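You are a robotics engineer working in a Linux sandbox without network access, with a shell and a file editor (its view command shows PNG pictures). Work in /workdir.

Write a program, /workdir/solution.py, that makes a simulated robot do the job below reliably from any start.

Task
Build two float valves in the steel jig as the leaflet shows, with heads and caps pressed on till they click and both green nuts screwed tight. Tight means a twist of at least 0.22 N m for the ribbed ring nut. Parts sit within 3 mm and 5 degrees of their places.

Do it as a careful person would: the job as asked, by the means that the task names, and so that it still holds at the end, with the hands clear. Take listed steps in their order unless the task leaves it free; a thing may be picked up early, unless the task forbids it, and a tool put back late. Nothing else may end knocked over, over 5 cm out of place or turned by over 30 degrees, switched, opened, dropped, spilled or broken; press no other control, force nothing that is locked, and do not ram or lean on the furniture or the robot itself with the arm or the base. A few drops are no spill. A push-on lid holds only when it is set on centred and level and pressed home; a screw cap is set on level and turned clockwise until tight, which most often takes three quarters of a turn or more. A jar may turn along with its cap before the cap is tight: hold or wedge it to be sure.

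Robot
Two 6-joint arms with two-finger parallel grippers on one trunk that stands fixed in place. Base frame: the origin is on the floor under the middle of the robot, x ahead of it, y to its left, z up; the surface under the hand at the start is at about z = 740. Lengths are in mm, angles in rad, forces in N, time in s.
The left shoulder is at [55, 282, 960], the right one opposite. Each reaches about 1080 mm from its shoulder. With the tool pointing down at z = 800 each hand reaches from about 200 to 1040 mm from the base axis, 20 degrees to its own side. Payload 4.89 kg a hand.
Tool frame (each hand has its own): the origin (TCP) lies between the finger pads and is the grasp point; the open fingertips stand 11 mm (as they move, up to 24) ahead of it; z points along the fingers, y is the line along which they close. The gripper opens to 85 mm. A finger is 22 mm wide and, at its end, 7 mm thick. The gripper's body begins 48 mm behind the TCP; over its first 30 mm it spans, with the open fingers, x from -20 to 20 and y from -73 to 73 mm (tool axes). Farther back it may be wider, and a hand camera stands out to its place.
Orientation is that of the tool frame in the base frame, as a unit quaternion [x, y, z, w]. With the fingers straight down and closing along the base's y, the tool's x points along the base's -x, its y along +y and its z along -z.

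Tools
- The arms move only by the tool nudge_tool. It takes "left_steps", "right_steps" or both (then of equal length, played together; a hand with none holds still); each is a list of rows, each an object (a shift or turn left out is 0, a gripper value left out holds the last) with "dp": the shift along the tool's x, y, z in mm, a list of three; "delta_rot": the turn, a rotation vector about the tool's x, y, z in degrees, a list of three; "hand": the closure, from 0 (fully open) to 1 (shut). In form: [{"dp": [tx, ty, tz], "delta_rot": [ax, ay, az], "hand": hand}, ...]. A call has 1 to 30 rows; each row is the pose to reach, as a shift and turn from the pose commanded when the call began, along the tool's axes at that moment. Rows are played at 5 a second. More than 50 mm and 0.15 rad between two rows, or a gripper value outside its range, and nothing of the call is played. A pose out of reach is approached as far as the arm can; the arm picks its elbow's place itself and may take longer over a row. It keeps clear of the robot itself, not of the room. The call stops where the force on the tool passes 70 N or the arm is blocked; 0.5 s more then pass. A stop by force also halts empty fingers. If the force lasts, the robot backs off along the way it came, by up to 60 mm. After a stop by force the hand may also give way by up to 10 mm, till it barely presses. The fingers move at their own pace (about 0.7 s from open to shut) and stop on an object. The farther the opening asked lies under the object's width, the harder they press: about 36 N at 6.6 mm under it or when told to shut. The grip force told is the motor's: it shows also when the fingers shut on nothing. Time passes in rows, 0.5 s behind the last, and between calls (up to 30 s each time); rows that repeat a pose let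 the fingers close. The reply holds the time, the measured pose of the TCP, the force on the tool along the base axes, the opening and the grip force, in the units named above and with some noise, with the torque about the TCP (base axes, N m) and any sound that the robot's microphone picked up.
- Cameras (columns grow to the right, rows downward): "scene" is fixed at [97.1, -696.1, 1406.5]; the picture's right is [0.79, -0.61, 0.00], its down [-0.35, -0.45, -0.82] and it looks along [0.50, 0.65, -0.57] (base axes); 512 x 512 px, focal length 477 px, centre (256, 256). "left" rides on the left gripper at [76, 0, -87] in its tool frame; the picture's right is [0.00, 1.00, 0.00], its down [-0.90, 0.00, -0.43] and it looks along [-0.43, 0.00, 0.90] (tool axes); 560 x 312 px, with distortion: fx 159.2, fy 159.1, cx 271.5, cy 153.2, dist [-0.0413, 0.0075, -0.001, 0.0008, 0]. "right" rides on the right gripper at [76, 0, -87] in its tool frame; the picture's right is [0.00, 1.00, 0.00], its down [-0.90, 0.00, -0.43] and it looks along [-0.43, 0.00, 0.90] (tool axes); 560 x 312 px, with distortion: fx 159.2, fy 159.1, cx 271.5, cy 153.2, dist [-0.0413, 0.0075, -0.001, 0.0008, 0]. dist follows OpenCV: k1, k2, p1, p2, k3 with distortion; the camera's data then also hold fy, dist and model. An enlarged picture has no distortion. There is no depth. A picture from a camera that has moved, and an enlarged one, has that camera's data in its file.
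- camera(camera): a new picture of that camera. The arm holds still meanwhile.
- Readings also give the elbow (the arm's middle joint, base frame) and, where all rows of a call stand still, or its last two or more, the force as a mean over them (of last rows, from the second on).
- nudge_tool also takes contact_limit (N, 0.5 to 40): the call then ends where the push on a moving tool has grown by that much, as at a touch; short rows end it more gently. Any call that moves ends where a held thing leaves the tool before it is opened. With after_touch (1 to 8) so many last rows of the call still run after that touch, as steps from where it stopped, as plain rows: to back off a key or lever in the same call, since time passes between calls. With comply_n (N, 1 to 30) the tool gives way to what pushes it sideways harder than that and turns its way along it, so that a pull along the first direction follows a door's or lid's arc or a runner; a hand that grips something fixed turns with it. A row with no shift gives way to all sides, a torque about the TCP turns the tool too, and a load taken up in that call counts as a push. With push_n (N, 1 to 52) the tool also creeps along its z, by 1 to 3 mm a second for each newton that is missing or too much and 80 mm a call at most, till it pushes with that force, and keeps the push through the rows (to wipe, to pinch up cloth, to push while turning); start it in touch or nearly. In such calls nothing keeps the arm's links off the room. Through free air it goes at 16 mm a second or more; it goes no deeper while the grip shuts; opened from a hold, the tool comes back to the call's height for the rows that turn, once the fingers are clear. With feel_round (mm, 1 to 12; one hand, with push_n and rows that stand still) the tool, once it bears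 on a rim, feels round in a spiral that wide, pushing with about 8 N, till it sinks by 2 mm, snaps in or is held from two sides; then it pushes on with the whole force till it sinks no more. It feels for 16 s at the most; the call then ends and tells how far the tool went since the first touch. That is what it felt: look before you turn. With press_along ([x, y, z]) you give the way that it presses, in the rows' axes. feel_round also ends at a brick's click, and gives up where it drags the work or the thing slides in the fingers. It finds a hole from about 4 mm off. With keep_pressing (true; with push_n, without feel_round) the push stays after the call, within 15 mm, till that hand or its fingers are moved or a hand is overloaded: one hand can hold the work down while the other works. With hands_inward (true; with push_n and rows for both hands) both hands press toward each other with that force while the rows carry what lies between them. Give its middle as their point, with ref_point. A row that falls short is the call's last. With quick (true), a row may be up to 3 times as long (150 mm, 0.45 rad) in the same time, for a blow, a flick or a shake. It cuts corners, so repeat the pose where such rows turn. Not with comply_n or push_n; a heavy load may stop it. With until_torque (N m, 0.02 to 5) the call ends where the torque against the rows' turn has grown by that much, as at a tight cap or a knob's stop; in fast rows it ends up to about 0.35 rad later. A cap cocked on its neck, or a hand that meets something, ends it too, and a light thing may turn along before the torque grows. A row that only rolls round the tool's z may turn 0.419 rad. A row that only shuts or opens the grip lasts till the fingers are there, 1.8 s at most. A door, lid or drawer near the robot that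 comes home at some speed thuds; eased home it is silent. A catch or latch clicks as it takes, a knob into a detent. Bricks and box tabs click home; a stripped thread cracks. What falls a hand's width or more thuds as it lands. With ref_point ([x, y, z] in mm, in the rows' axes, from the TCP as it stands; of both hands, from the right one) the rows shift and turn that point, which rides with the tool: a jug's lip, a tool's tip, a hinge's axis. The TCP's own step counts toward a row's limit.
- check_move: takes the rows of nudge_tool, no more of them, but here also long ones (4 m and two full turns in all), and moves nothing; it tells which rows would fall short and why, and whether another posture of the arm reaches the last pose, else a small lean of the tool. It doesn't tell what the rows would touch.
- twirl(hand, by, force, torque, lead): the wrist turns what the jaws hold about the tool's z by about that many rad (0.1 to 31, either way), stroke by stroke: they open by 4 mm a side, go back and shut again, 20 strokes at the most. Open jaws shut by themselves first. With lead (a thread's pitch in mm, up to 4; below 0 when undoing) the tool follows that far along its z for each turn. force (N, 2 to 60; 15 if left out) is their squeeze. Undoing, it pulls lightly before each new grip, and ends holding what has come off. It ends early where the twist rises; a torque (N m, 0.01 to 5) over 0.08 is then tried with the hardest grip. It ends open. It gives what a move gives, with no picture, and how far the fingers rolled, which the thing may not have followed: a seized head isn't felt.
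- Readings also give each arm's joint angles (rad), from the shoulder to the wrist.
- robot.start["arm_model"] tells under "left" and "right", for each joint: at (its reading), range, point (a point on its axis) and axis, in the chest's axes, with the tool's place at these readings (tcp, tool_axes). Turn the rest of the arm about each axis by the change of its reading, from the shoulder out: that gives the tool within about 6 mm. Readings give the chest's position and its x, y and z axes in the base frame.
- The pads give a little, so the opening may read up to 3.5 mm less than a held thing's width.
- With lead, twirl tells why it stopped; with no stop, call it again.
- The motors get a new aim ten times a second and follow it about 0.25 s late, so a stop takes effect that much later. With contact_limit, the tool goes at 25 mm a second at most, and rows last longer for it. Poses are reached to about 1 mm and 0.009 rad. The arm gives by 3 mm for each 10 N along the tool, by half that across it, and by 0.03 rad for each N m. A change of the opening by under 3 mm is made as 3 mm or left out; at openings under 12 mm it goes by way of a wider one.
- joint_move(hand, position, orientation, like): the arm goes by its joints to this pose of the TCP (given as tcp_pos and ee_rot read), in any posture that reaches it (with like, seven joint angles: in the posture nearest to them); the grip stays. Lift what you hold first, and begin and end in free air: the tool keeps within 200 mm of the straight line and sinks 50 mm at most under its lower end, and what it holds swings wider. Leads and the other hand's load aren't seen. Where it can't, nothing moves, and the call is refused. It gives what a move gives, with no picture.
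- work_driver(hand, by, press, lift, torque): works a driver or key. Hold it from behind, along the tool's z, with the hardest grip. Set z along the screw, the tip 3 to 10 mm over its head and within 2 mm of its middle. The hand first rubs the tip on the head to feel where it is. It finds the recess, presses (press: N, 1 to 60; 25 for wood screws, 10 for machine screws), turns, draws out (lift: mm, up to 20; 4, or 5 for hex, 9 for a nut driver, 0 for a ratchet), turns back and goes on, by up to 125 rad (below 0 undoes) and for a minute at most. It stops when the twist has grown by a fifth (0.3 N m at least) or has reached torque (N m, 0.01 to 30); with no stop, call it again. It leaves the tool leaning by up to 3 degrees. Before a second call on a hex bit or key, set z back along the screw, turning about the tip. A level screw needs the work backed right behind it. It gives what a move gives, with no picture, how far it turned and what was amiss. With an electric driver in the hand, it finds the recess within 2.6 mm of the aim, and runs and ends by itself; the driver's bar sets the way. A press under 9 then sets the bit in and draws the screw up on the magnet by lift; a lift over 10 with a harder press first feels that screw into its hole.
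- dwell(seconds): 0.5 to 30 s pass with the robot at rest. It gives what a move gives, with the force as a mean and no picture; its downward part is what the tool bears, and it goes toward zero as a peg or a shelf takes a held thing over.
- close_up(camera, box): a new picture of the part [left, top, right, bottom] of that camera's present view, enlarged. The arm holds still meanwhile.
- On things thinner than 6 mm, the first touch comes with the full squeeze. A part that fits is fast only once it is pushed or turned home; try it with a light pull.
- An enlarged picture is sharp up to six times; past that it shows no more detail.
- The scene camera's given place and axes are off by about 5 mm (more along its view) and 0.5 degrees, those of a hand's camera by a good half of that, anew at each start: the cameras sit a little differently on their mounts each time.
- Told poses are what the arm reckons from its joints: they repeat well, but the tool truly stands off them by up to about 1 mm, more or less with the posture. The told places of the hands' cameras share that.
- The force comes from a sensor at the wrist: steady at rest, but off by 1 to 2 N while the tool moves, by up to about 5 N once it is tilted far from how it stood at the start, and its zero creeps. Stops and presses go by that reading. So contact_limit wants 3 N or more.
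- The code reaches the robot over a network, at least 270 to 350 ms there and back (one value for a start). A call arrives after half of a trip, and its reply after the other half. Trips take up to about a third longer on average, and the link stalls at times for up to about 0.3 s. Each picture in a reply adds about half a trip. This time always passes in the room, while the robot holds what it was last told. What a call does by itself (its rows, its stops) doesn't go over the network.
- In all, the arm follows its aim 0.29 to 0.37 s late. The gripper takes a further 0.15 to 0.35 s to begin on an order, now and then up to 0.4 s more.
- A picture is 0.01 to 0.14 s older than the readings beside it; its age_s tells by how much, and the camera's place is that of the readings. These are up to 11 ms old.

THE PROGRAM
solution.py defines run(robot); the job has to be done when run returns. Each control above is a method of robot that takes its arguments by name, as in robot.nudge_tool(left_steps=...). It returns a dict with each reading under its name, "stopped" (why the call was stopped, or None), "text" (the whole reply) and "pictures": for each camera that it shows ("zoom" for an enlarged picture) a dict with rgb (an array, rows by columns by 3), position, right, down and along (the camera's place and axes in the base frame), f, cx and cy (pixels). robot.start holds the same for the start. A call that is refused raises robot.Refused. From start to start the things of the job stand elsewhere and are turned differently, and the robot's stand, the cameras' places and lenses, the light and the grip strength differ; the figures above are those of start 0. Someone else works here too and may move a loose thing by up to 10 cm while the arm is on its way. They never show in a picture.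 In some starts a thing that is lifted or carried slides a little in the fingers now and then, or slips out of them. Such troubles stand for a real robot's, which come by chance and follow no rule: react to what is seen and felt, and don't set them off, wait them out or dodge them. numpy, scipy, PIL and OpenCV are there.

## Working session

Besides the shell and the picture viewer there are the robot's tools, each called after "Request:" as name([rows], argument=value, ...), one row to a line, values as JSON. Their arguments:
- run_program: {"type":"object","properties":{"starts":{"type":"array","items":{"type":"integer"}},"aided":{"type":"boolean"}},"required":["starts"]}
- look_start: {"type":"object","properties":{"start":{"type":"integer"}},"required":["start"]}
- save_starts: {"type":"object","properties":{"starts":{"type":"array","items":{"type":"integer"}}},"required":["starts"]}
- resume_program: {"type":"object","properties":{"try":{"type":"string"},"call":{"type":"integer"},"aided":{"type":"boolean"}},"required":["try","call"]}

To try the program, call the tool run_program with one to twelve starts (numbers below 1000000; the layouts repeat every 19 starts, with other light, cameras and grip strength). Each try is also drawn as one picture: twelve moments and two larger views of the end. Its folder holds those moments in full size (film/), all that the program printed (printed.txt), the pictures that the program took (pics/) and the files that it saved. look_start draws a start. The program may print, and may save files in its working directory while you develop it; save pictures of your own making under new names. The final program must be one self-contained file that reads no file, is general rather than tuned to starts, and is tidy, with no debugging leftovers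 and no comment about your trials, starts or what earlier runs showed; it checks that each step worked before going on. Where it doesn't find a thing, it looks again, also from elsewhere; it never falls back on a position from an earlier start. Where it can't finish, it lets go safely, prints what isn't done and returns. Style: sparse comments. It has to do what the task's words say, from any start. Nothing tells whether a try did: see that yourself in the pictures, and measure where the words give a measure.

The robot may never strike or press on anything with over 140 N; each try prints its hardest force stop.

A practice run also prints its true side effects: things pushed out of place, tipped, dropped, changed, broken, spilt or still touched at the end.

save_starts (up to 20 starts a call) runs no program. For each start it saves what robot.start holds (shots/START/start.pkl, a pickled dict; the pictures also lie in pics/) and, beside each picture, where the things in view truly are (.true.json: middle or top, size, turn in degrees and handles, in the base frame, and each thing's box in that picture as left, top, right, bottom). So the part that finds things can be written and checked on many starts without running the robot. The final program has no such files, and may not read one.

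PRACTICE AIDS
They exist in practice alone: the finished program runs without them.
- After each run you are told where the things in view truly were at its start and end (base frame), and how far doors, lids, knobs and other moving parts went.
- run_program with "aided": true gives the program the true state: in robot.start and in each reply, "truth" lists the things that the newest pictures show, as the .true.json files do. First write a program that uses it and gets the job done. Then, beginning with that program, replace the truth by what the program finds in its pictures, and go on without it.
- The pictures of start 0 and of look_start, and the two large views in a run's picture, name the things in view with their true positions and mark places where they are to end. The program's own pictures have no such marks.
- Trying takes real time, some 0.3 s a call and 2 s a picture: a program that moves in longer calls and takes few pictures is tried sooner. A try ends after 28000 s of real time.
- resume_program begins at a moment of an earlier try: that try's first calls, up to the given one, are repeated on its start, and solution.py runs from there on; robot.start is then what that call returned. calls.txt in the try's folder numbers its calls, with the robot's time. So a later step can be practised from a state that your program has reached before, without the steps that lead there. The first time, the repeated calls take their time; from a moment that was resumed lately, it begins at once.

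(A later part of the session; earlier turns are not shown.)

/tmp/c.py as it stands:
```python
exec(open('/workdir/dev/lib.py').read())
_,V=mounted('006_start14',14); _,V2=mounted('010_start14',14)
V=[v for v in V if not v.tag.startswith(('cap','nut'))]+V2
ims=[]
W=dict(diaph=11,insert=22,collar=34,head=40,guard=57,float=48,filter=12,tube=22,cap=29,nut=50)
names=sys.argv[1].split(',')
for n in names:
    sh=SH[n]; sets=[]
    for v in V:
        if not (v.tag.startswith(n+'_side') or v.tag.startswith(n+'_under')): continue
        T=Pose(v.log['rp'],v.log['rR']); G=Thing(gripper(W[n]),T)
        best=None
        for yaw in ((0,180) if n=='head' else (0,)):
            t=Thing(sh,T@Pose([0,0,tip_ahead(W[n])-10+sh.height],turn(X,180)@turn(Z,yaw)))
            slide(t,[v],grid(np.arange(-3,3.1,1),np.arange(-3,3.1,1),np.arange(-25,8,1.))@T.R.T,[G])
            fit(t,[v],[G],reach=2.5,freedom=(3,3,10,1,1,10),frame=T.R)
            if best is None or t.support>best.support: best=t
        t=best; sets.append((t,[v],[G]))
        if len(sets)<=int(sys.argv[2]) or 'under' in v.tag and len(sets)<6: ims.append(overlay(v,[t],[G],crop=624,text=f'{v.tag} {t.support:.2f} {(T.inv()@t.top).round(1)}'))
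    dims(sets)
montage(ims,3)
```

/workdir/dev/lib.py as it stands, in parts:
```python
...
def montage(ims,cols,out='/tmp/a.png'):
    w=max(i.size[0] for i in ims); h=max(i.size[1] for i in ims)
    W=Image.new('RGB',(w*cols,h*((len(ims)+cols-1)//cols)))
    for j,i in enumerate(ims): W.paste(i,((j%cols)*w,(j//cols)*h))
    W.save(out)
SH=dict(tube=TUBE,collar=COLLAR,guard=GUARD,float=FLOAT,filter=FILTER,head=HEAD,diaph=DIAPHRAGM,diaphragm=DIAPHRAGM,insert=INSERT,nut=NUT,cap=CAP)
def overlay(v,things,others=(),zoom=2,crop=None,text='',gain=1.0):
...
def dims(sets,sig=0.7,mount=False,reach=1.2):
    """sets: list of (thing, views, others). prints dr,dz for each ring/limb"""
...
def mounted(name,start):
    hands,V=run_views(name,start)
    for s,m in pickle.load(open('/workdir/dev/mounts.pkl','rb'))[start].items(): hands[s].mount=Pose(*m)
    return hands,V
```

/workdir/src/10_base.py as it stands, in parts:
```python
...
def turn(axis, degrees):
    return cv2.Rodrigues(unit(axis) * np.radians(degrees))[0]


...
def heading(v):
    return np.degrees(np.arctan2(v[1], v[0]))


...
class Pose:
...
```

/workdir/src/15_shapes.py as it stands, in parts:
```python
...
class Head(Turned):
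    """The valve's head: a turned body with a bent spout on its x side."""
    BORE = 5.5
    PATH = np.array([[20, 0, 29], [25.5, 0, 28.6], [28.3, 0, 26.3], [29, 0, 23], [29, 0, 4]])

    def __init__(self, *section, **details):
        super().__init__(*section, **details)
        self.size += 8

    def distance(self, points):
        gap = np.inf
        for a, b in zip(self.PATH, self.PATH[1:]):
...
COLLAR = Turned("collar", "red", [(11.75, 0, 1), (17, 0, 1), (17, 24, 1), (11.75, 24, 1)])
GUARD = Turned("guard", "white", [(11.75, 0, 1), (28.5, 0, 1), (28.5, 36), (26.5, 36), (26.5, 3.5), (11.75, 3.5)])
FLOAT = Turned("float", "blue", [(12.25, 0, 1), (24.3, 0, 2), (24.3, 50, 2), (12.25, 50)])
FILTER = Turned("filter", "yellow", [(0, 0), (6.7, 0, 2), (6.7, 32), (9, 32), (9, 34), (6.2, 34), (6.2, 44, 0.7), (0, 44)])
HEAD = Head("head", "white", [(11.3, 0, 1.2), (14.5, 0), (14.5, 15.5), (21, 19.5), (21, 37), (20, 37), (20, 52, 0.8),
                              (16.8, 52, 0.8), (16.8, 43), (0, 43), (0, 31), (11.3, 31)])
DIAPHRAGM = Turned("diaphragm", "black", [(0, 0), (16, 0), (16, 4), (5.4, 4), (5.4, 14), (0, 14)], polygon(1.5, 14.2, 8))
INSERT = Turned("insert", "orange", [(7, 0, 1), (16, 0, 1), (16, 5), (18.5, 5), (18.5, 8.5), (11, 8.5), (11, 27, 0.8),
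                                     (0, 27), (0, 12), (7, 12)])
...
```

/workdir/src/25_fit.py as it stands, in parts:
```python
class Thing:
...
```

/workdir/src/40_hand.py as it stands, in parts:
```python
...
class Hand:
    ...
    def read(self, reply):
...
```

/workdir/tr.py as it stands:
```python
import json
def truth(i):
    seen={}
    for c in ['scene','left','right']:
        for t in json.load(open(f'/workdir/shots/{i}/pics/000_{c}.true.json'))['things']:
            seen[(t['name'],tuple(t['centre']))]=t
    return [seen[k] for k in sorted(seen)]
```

View /tmp/a.png

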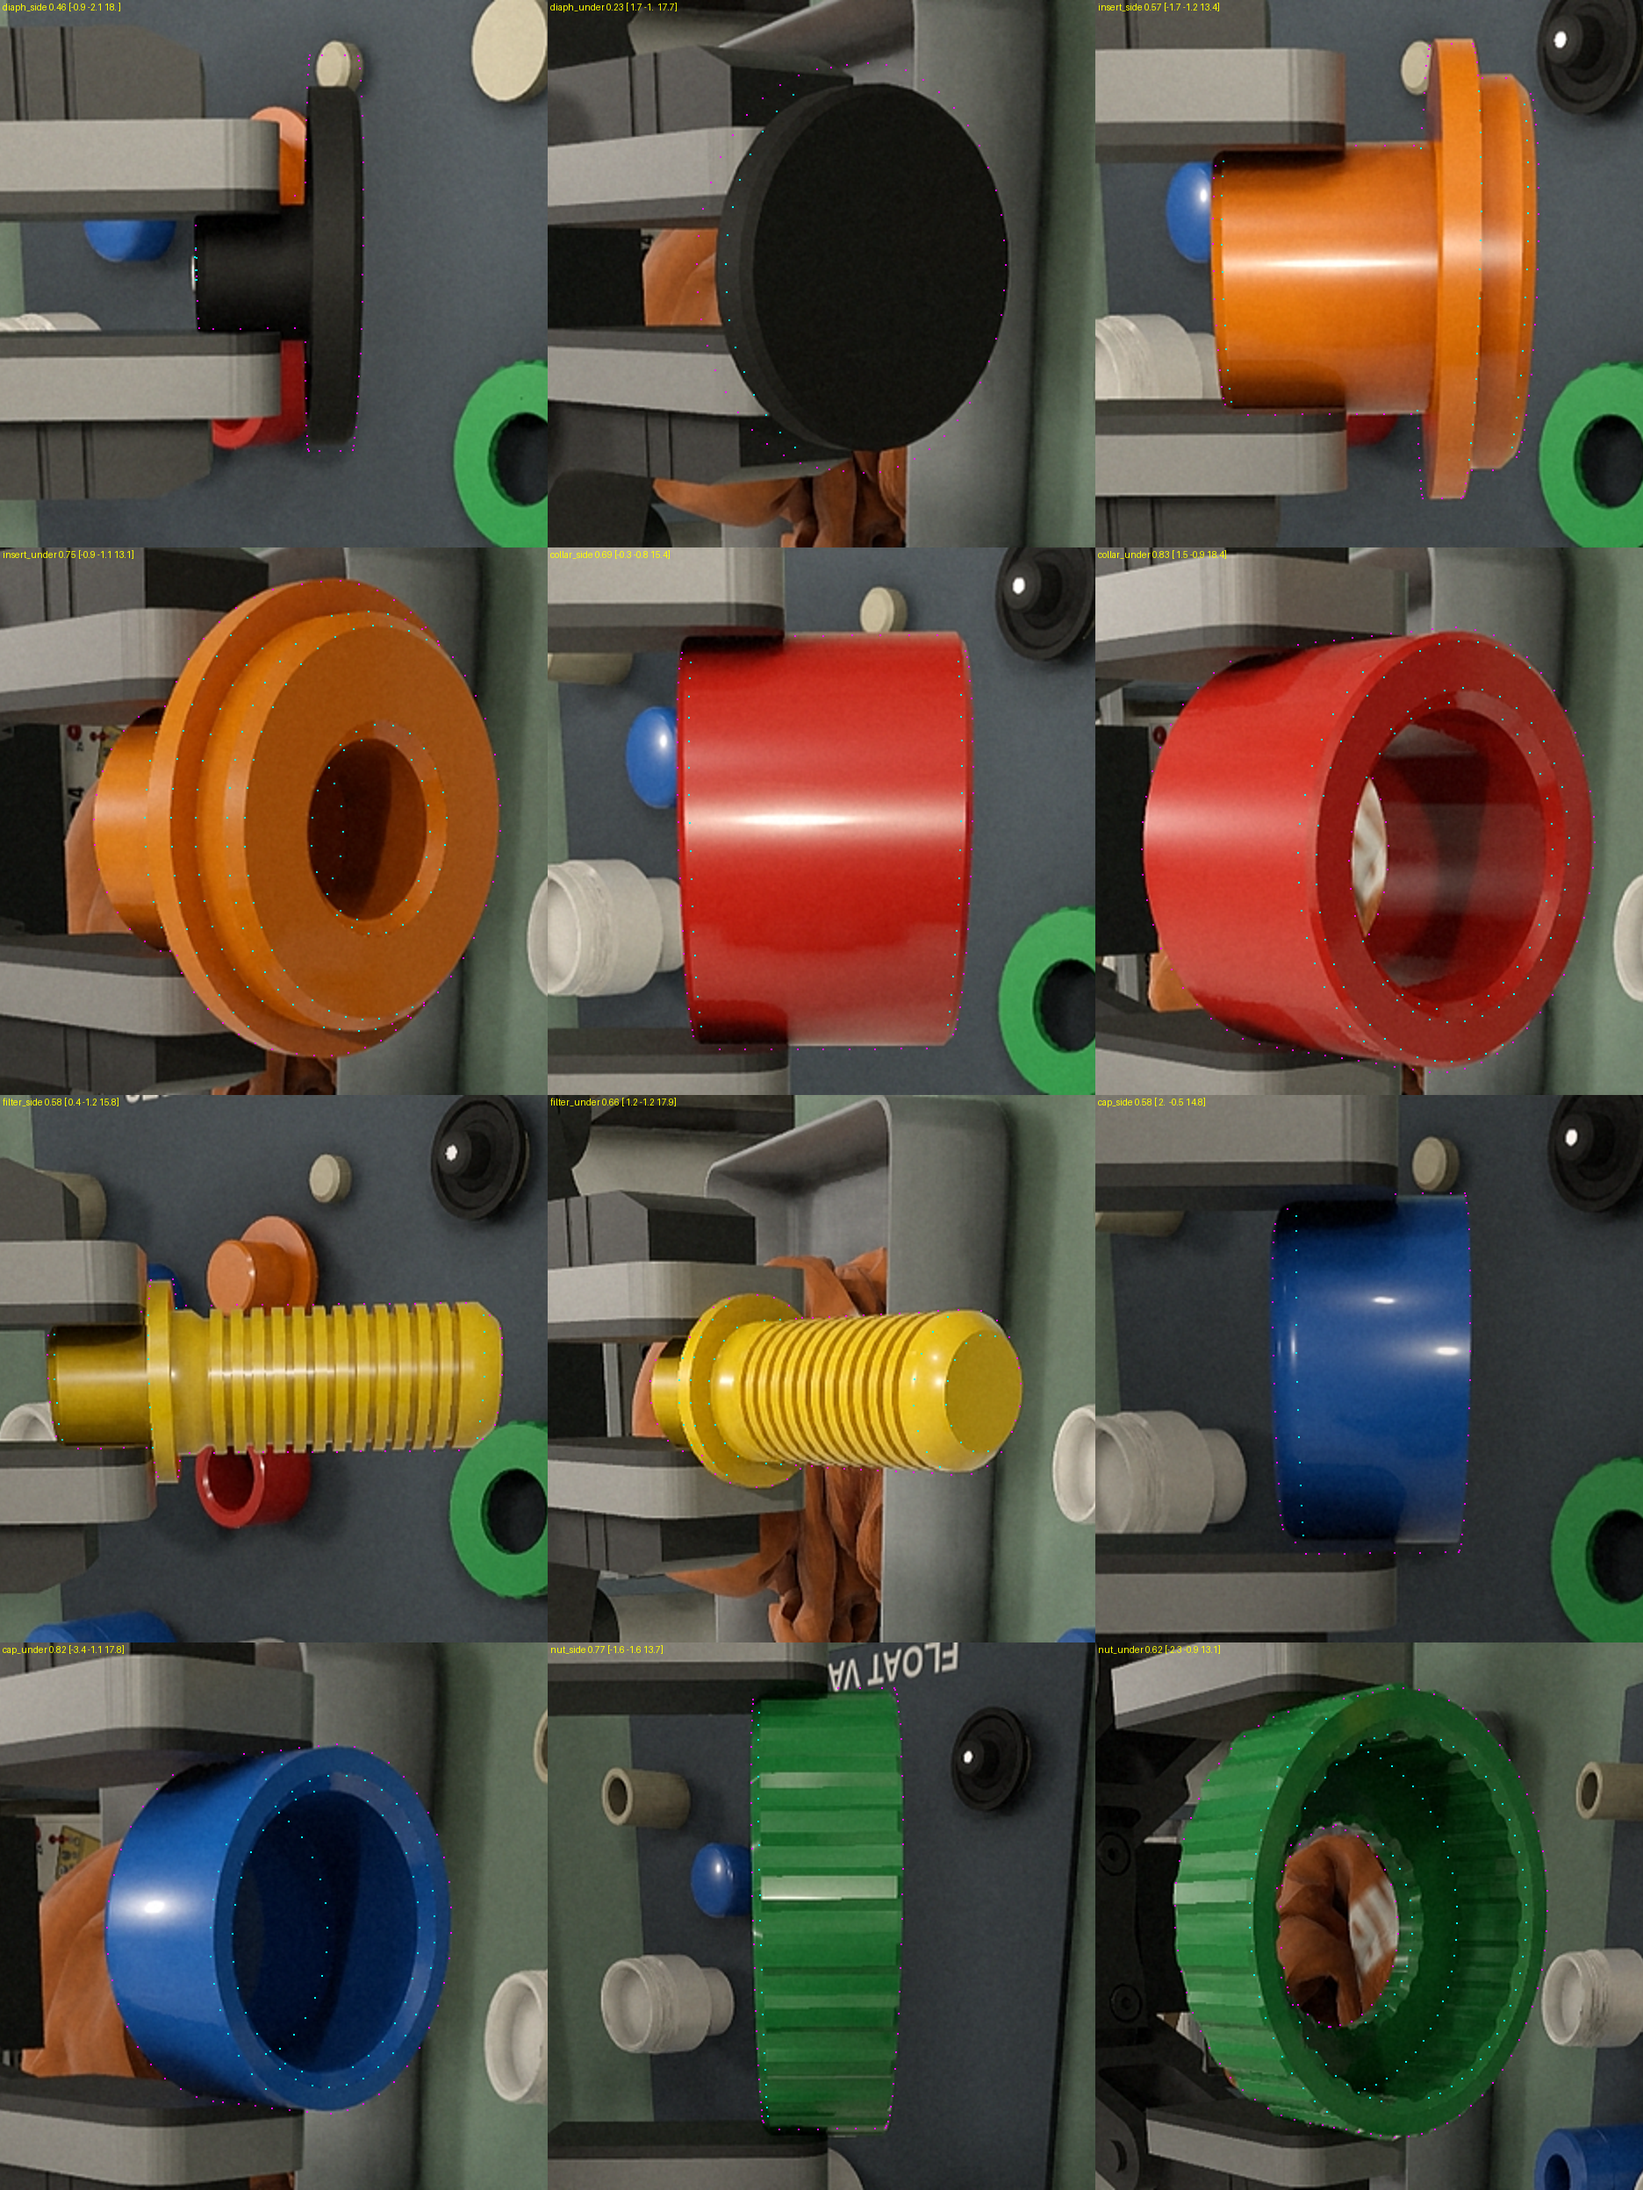

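```bash
cd /workdir; sed -i 's/\[(0, 0), (16, 0), (16, 4), (5.4, 4), (5.4, 14), (0, 14)\]/[(0, 0), (14.5, 0), (14.5, 4), (5.4, 4), (5.4, 13.7), (0, 13.7)]/; s/polygon(1.5, 14.2, 8)/polygon(1.55, 14, 8)/' src/15_shapes.py; sed -i 's/if len(sets)<=int(sys.argv\[2\]) or .under. in v.tag and len(sets)<6/if (n,len(sets)) in (("head",1),("head",2),("head",3),("head",6),("guard",1),("guard",2),("float",1),("float",2),("tube",2),("tube",3),("diaph",1),("diaph",5))/' /tmp/c.py; python /tmp/c.py diaph,head,guard,float,tube 1
```

```text
diaphragm limb 5.4 dr=-0.08(0.27); limb 14.5 dr=+0.20(0.21); line 0 dr=-0.02(0.66) dz=-0.00(0.38); ring [14.5  0. ] dr=-0.07(0.23) dz=+0.08(0.38); ring [14.5  4. ] dr=-0.18(0.29) dz=-0.15(0.38); ring [ 5.4 13.7] dr=-0.03(0.67) dz=+0.10(0.38)
head limb 14.5 dr=+0.30(0.10); limb 20.0 dr=-0.05(0.13); limb 21.0 dr=-0.03(0.11); ring [11.3  1.2] dr=-0.06(0.14) dz=+0.21(0.34); ring [12.5  0. ] dr=-0.02(0.32) dz=-0.04(0.45); ring [14.5  0. ] dr=+0.23(0.13) dz=+0.03(0.26); ring [14.5 15.5] dr=+0.07(0.27) dz=-0.24(0.34); ring [21.  19.5] dr=-0.14(0.14) dz=-0.07(0.26); ring [21. 37.] dr=-0.03(0.15) dz=+0.59(0.31); ring [20.  51.2] dr=-0.28(0.21) dz=-0.01(0.40); ring [19.2 52. ] dr=-0.09(0.40) dz=-0.10(0.30); spout 0 dbore=-0.04(0.05) dr=+0.13(0.20) dz=-0.28(0.27)
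guard limb 28.5 dr=+0.08(0.25); ring [11.75  1.  ] dr=+0.01(0.28) dz=-0.01(0.50); ring [12.75  0.  ] dr=+0.13(0.45) dz=-0.14(0.58); ring [27.5  0. ] dr=-0.17(0.40) dz=-0.21(0.37); ring [28.5  1. ] dr=+0.02(0.30) dz=+0.15(0.40); ring [28.5 36. ] dr=-0.04(0.31) dz=-0.08(0.43); ring [26.5 36. ] dr=-0.02(0.58) dz=+0.03(0.61); ring [11.75  3.5 ] dr=+0.03(0.32) dz=+0.26(0.46)
float limb 24.3 dr=-0.03(0.19); line 0 dr=+0.02(0.40) dz=-0.03(0.39); ring [12.25  1.  ] dr=-0.25(0.27) dz=+0.29(0.44); ring [13.25  0.  ] dr=+0.15(0.40) dz=-0.11(0.53); ring [22.3  0. ] dr=+0.10(0.26) dz=-0.09(0.33); ring [24.3  2. ] dr=-0.11(0.25) dz=-0.06(0.34); ring [24.3 48. ] dr=-0.13(0.29) dz=+0.04(0.39); ring [22.3 50. ] dr=+0.07(0.49) dz=-0.03(0.39)
tube limb 10.4 dr=-0.01(0.06); limb 11.0 dr=+0.04(0.05); limb 16.2 dr=+0.02(0.13); ring [8. 0.] dr=-0.33(0.27) dz=+0.07(0.37); ring [9.4 0. ] dr=-0.08(0.25) dz=-0.11(0.32); ring [10.4  1. ] dr=-0.26(0.21) dz=-0.06(0.37); ring [16.2 46. ] dr=-0.10(0.44) dz=-0.10(0.58); ring [20. 46.] dr=+0.02(0.17) dz=+0.09(0.30); ring [20.  48.4] dr=-0.40(0.18) dz=+0.17(0.32); ring [19.4 49. ] dr=-0.18(0.35) dz=-0.11(0.31); ring [ 11.  169.4] dr=+0.07(0.47) dz=+0.02(0.68)
```

View /tmp/a.png

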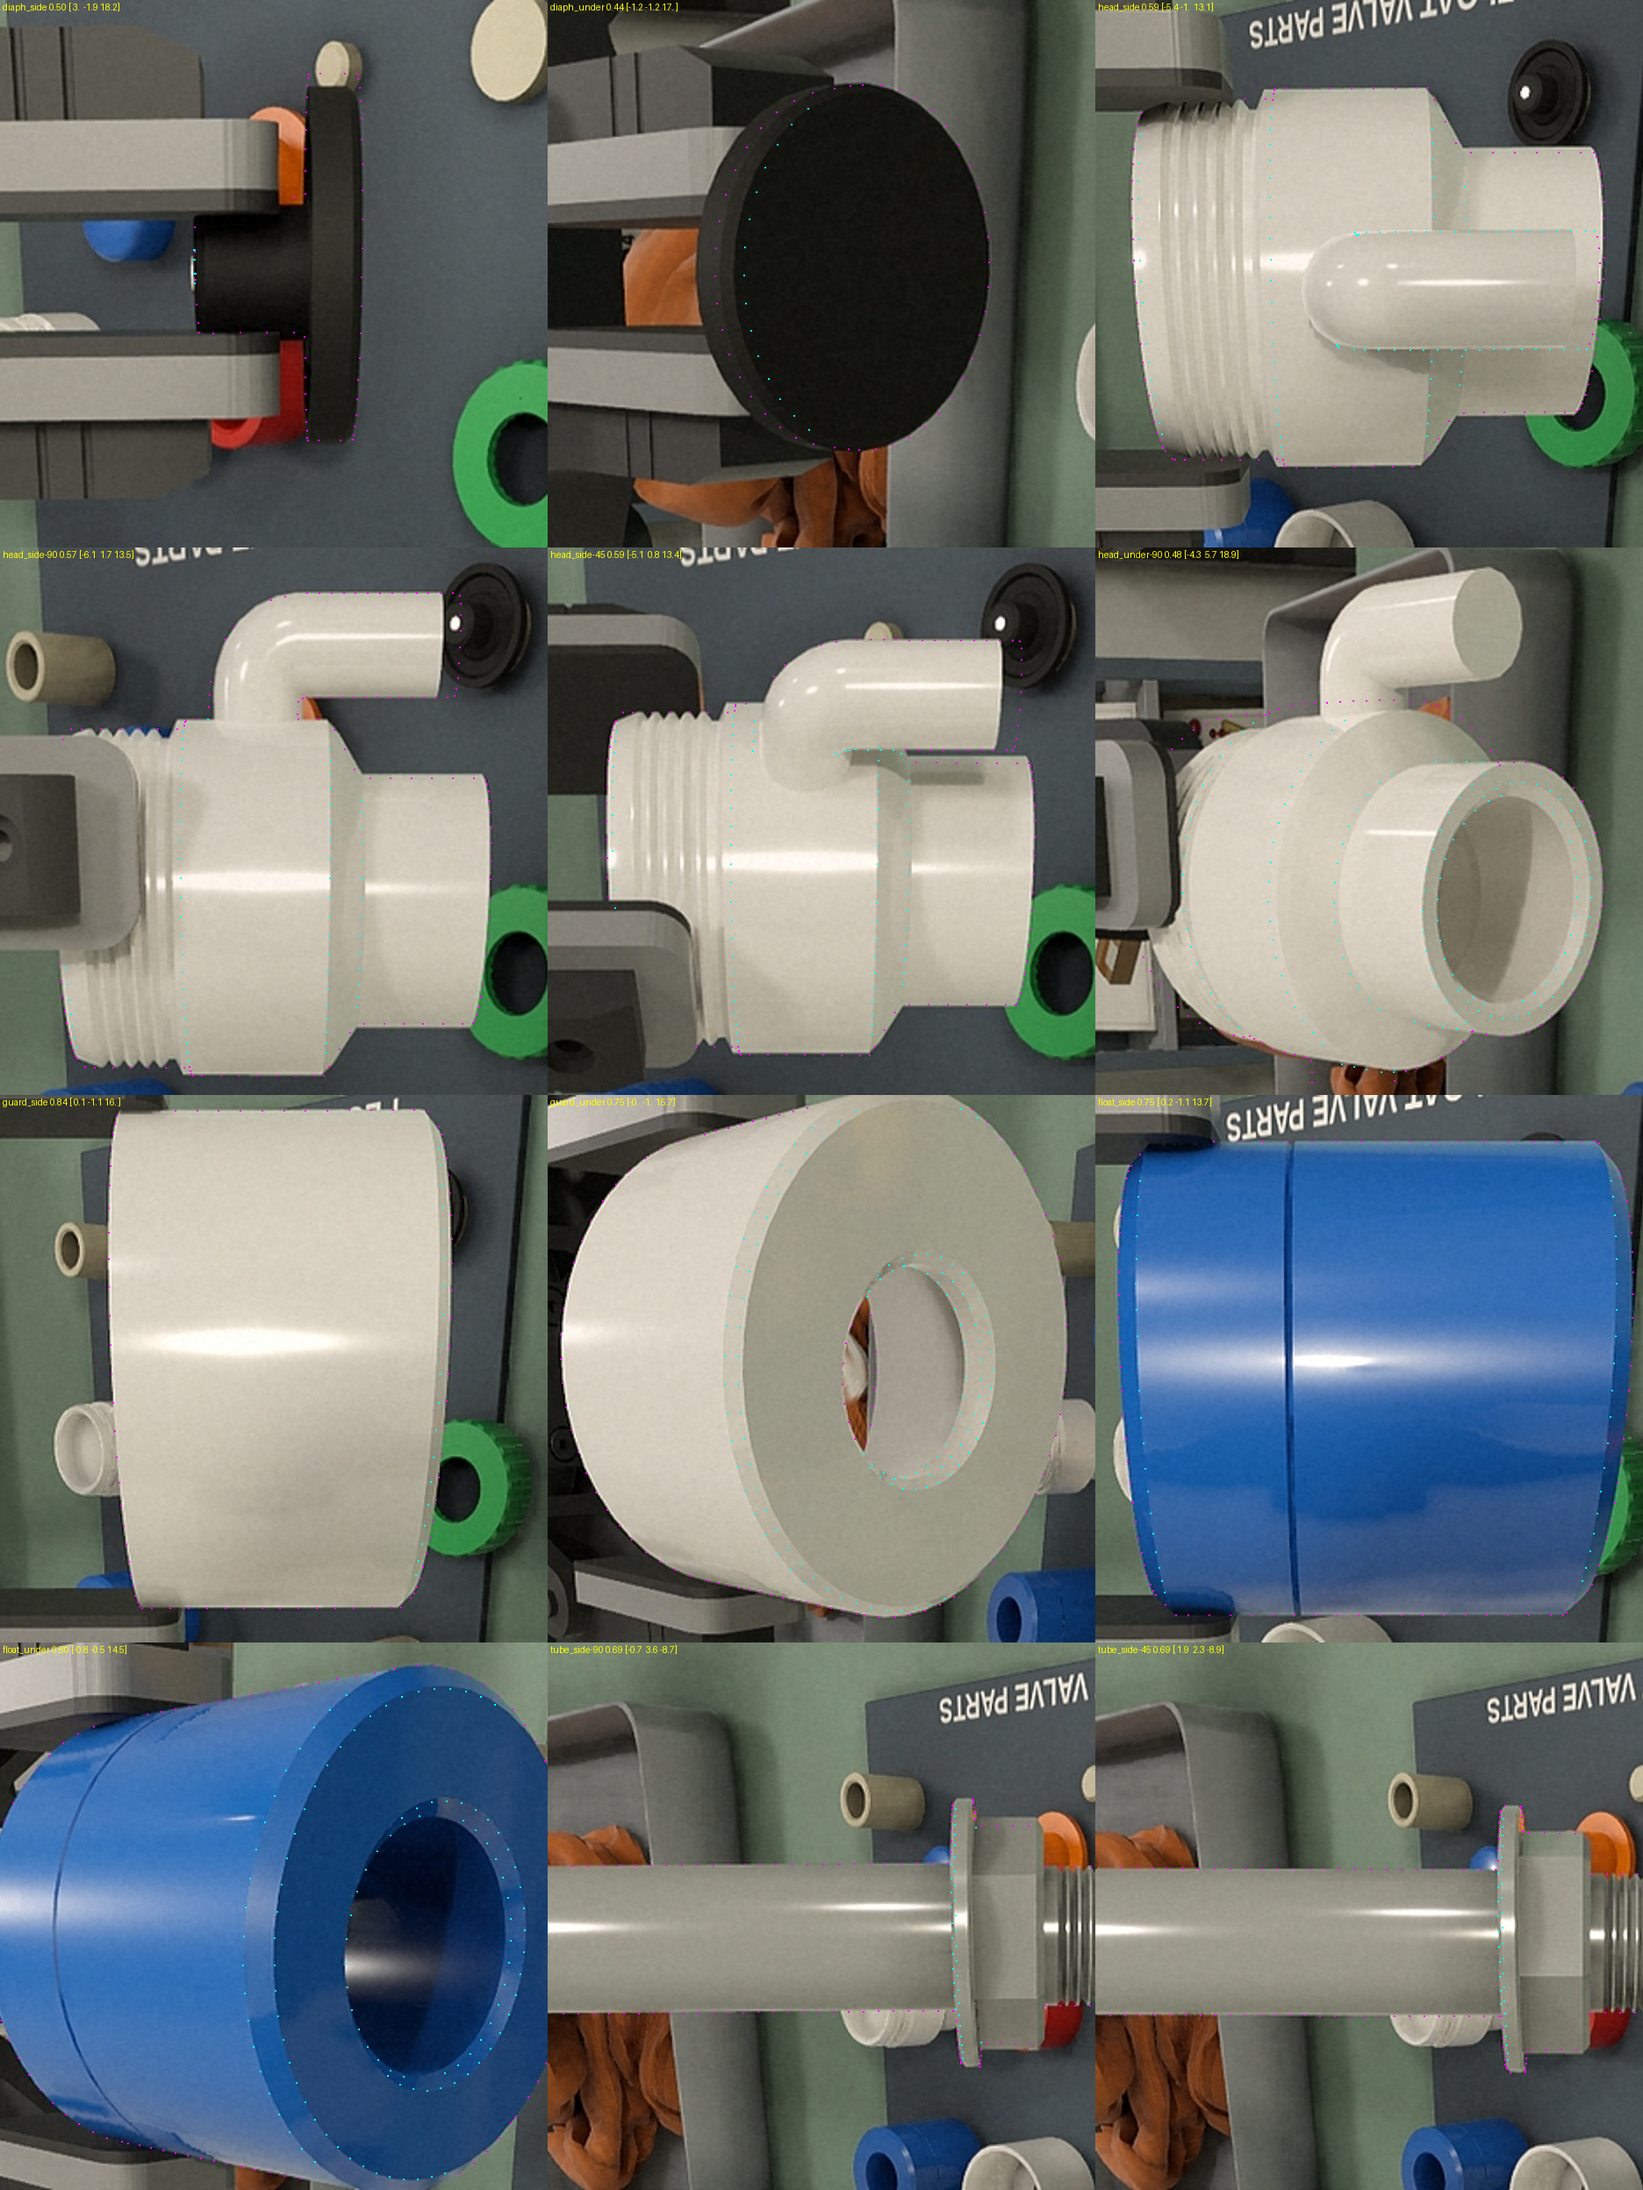

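```bash
cd /workdir; python - <<'E'
s=open('/workdir/src/15_shapes.py').read()
s=s.replace("[(0, 0), (14.5, 0), (14.5, 4), (5.4, 4), (5.4, 13.7), (0, 13.7)]","[(0, 0), (16, 0), (16, 4), (6, 4), (6, 13.7), (0, 13.7)]")
s=s.replace("(14.5, 0), (14.5, 15.5), (21, 19.5), (21, 37), (20, 37)","(14.9, 0), (14.9, 15.4), (21, 19.4), (21, 37.7), (20, 37.7)").replace("[29, 0, 4]","[29, 0, 5.8]")
s=s.replace("(28.5, 0, 1)","(28.5, 0, 1.8)").replace("(18.5, 8.5), (11, 8.5)","(18.5, 8), (11, 8)").replace("(6.7, 0, 2), (6.7, 32)","(6.6, 0, 2), (6.6, 32)")
open('/workdir/src/15_shapes.py','w').write(s)
E
cat > /tmp/c.py <<'E'
exec(open('/workdir/dev/lib.py').read())
V=[]
for r in ('015_start0','016_start0','018_start0'):
    V+=mounted(r,0)[1]
Z0=dict(tube=757,collar=806,guard=830,float=833.5,filter=895,head=909,diaph=952,insert=956,nut=952,cap=971)
ims=[]; stack=[]
for n,z in Z0.items():
    W=[v for v in V if v.tag==n+'_done']
    t=Thing(SH[n],Pose([609.3,21.3,z+.4],turn(Z,-90)))
    fit(t,W,stack,reach=2.5,freedom=(3,3,3,2,2,5))
    print(n,t.pose.p,t.pose.axis*57.3,heading(t.pose.R[:,0]),round(t.support,2))
    dims([(t,W,list(stack))])
    ims.append(overlay(W[1],[t],stack,crop=520,gain=1.6,text=n))
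    stack.append(t)
montage(ims,4)
E
python /tmp/c.py
```

```text
tube [608.64  21.71 762.65] [ 0.56 -0.14 57.3 ] -91.4394080638307 0.63
tube limb 11.0 dr=+0.06(0.05); ring [20. 46.] dr=-0.02(0.32) dz=-0.00(0.70); ring [20.  48.4] dr=-0.08(0.19) dz=-0.06(0.65); ring [19.4 49. ] dr=+0.21(0.33) dz=+0.01(0.68); ring [11. 49.] dr=-0.04(0.63) dz=+0.01(0.70); ring [ 11.  169.4] dr=-0.05(0.18) dz=-0.34(0.51); ring [ 10.4 170. ] dr=-0.06(0.26) dz=+0.06(0.54); ring [  8.6 170. ] dr=-0.42(0.38) dz=-0.07(0.62); ring [  8.  169.4] dr=-0.14(0.17) dz=+0.41(0.52)
collar [607.81  21.13 805.43] [-0.01 -0.21 57.3 ] -93.60891076977126 0.59
collar limb 17.0 dr=-0.31(0.11); ring [17. 23.] dr=-0.16(0.13) dz=+0.25(0.62); ring [16. 24.] dr=+0.37(0.27) dz=-0.12(0.65); ring [12.75 24.  ] dr=-0.22(0.28) dz=+0.08(0.67); ring [11.75 23.  ] dr=+0.15(0.19) dz=-0.19(0.64)
guard [609.12  21.04 831.03] [ 0.09 -0.45 57.3 ] -87.91291174104677 0.56
guard limb 28.5 dr=-0.08(0.10); ring [11.75  1.  ] dr=+0.07(0.26) dz=+0.04(0.70); ring [28.5  1.8] dr=+0.02(0.14) dz=-0.17(0.64); ring [28.5 36. ] dr=-0.00(0.15) dz=+0.09(0.55); ring [26.5 36. ] dr=-0.30(0.11) dz=-0.04(0.56); ring [26.5  3.5] dr=-0.24(0.48) dz=-0.06(0.68); ring [11.75  3.5 ] dr=-0.15(0.18) dz=+0.13(0.63)
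float [610.17  21.33 833.62] [-0.43 -0.14 57.3 ] -90.0245230363243 0.56
float limb 24.3 dr=-0.12(0.12); ring [24.3  2. ] dr=-0.00(0.59) dz=+0.00(0.70); ring [24.3 48. ] dr=-0.13(0.09) dz=+0.17(0.50); ring [22.3 50. ] dr=+0.11(0.09) dz=+0.08(0.51); ring [12.25 50.  ] dr=+0.12(0.14) dz=-0.23(0.57)
filter [609.8   21.01 894.63] [-0.51 -0.02 57.3 ] -90.02574957343313 0.76
filter limb 6.2 dr=-0.00(0.08); ring [ 6.2 34. ] dr=-0.04(0.37) dz=+0.01(0.66); ring [ 6.2 43.3] dr=+0.05(0.13) dz=-0.23(0.57); ring [ 5.5 44. ] dr=+0.07(0.29) dz=+0.22(0.58)
head [608.66  21.19 908.72] [ 0.71  0.42 57.29] -89.76129849598995 0.59
head limb 20.0 dr=+0.06(0.21); limb 21.0 dr=+0.04(0.13); ring [14.9  0. ] dr=+0.19(0.33) dz=-0.04(0.67); ring [21.  19.4] dr=+0.04(0.16) dz=-0.06(0.58); ring [21.  37.7] dr=+0.07(0.18) dz=+0.18(0.59); ring [20.  37.7] dr=+0.29(0.54) dz=-0.09(0.69); ring [20.  51.2] dr=-0.12(0.16) dz=-0.10(0.43); ring [19.2 52. ] dr=+0.00(0.22) dz=+0.17(0.51); ring [17.6 52. ] dr=-0.10(0.30) dz=+0.13(0.57); ring [16.8 51.2] dr=-0.19(0.14) dz=+0.07(0.45); ring [16.8 43. ] dr=-0.10(0.35) dz=+0.01(0.62); spout 0 dbore=+0.08(0.16) dr=+0.09(0.29) dz=-0.26(0.54)
diaph [608.13  21.4  951.7 ] [ 0.4   0.05 57.3 ] -92.92476821337834 0.71
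diaphragm limb 6.0 dr=+0.06(0.09); limb 16.0 dr=-0.24(0.22); line 0 dr=+0.32(0.16) dz=+0.23(0.49); ring [16.  0.] dr=-0.28(0.29) dz=+0.03(0.70); ring [16.  4.] dr=-0.28(0.15) dz=+0.17(0.46); ring [6. 4.] dr=+0.02(0.35) dz=-0.07(0.65); ring [ 6.  13.7] dr=+0.01(0.11) dz=-0.35(0.45)
insert [609.04  21.28 956.16] [-0.15 -0.13 57.3 ] -94.700818606624 0.7
insert limb 11.0 dr=+0.00(0.08); limb 18.5 dr=-0.12(0.21); ring [18.5  5. ] dr=-0.31(0.15) dz=-0.19(0.54); ring [18.5  8. ] dr=-0.02(0.08) dz=+0.12(0.44); ring [11.  8.] dr=-0.02(0.32) dz=-0.00(0.66); ring [11.  26.2] dr=+0.10(0.13) dz=-0.18(0.45); ring [10.2 27. ] dr=-0.02(0.19) dz=+0.24(0.50)
nut [609.02  21.53 952.18] [-0.22 -0.45 57.3 ] -86.93370592414738 0.64
nut limb 24.7 dr=-0.05(0.10); ring [24.7  0. ] dr=-0.15(0.17) dz=+0.16(0.62); ring [24.7 15.2] dr=-0.06(0.12) dz=-0.24(0.48); ring [23.9 16. ] dr=+0.11(0.16) dz=-0.07(0.50); ring [12. 16.] dr=+0.08(0.18) dz=+0.11(0.59); ring [12. 13.] dr=+0.23(0.24) dz=+0.04(0.69)
cap [609.61  21.16 971.84] [-0.04 -0.16 57.3 ] -89.97836216877901 0.57
cap limb 14.4 dr=-0.02(0.09); ring [14.4  0. ] dr=+0.11(0.23) dz=-0.40(0.61); ring [14.4 14. ] dr=-0.08(0.09) dz=+0.12(0.50); ring [12.4 16. ] dr=+0.04(0.13) dz=+0.28(0.51)
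```

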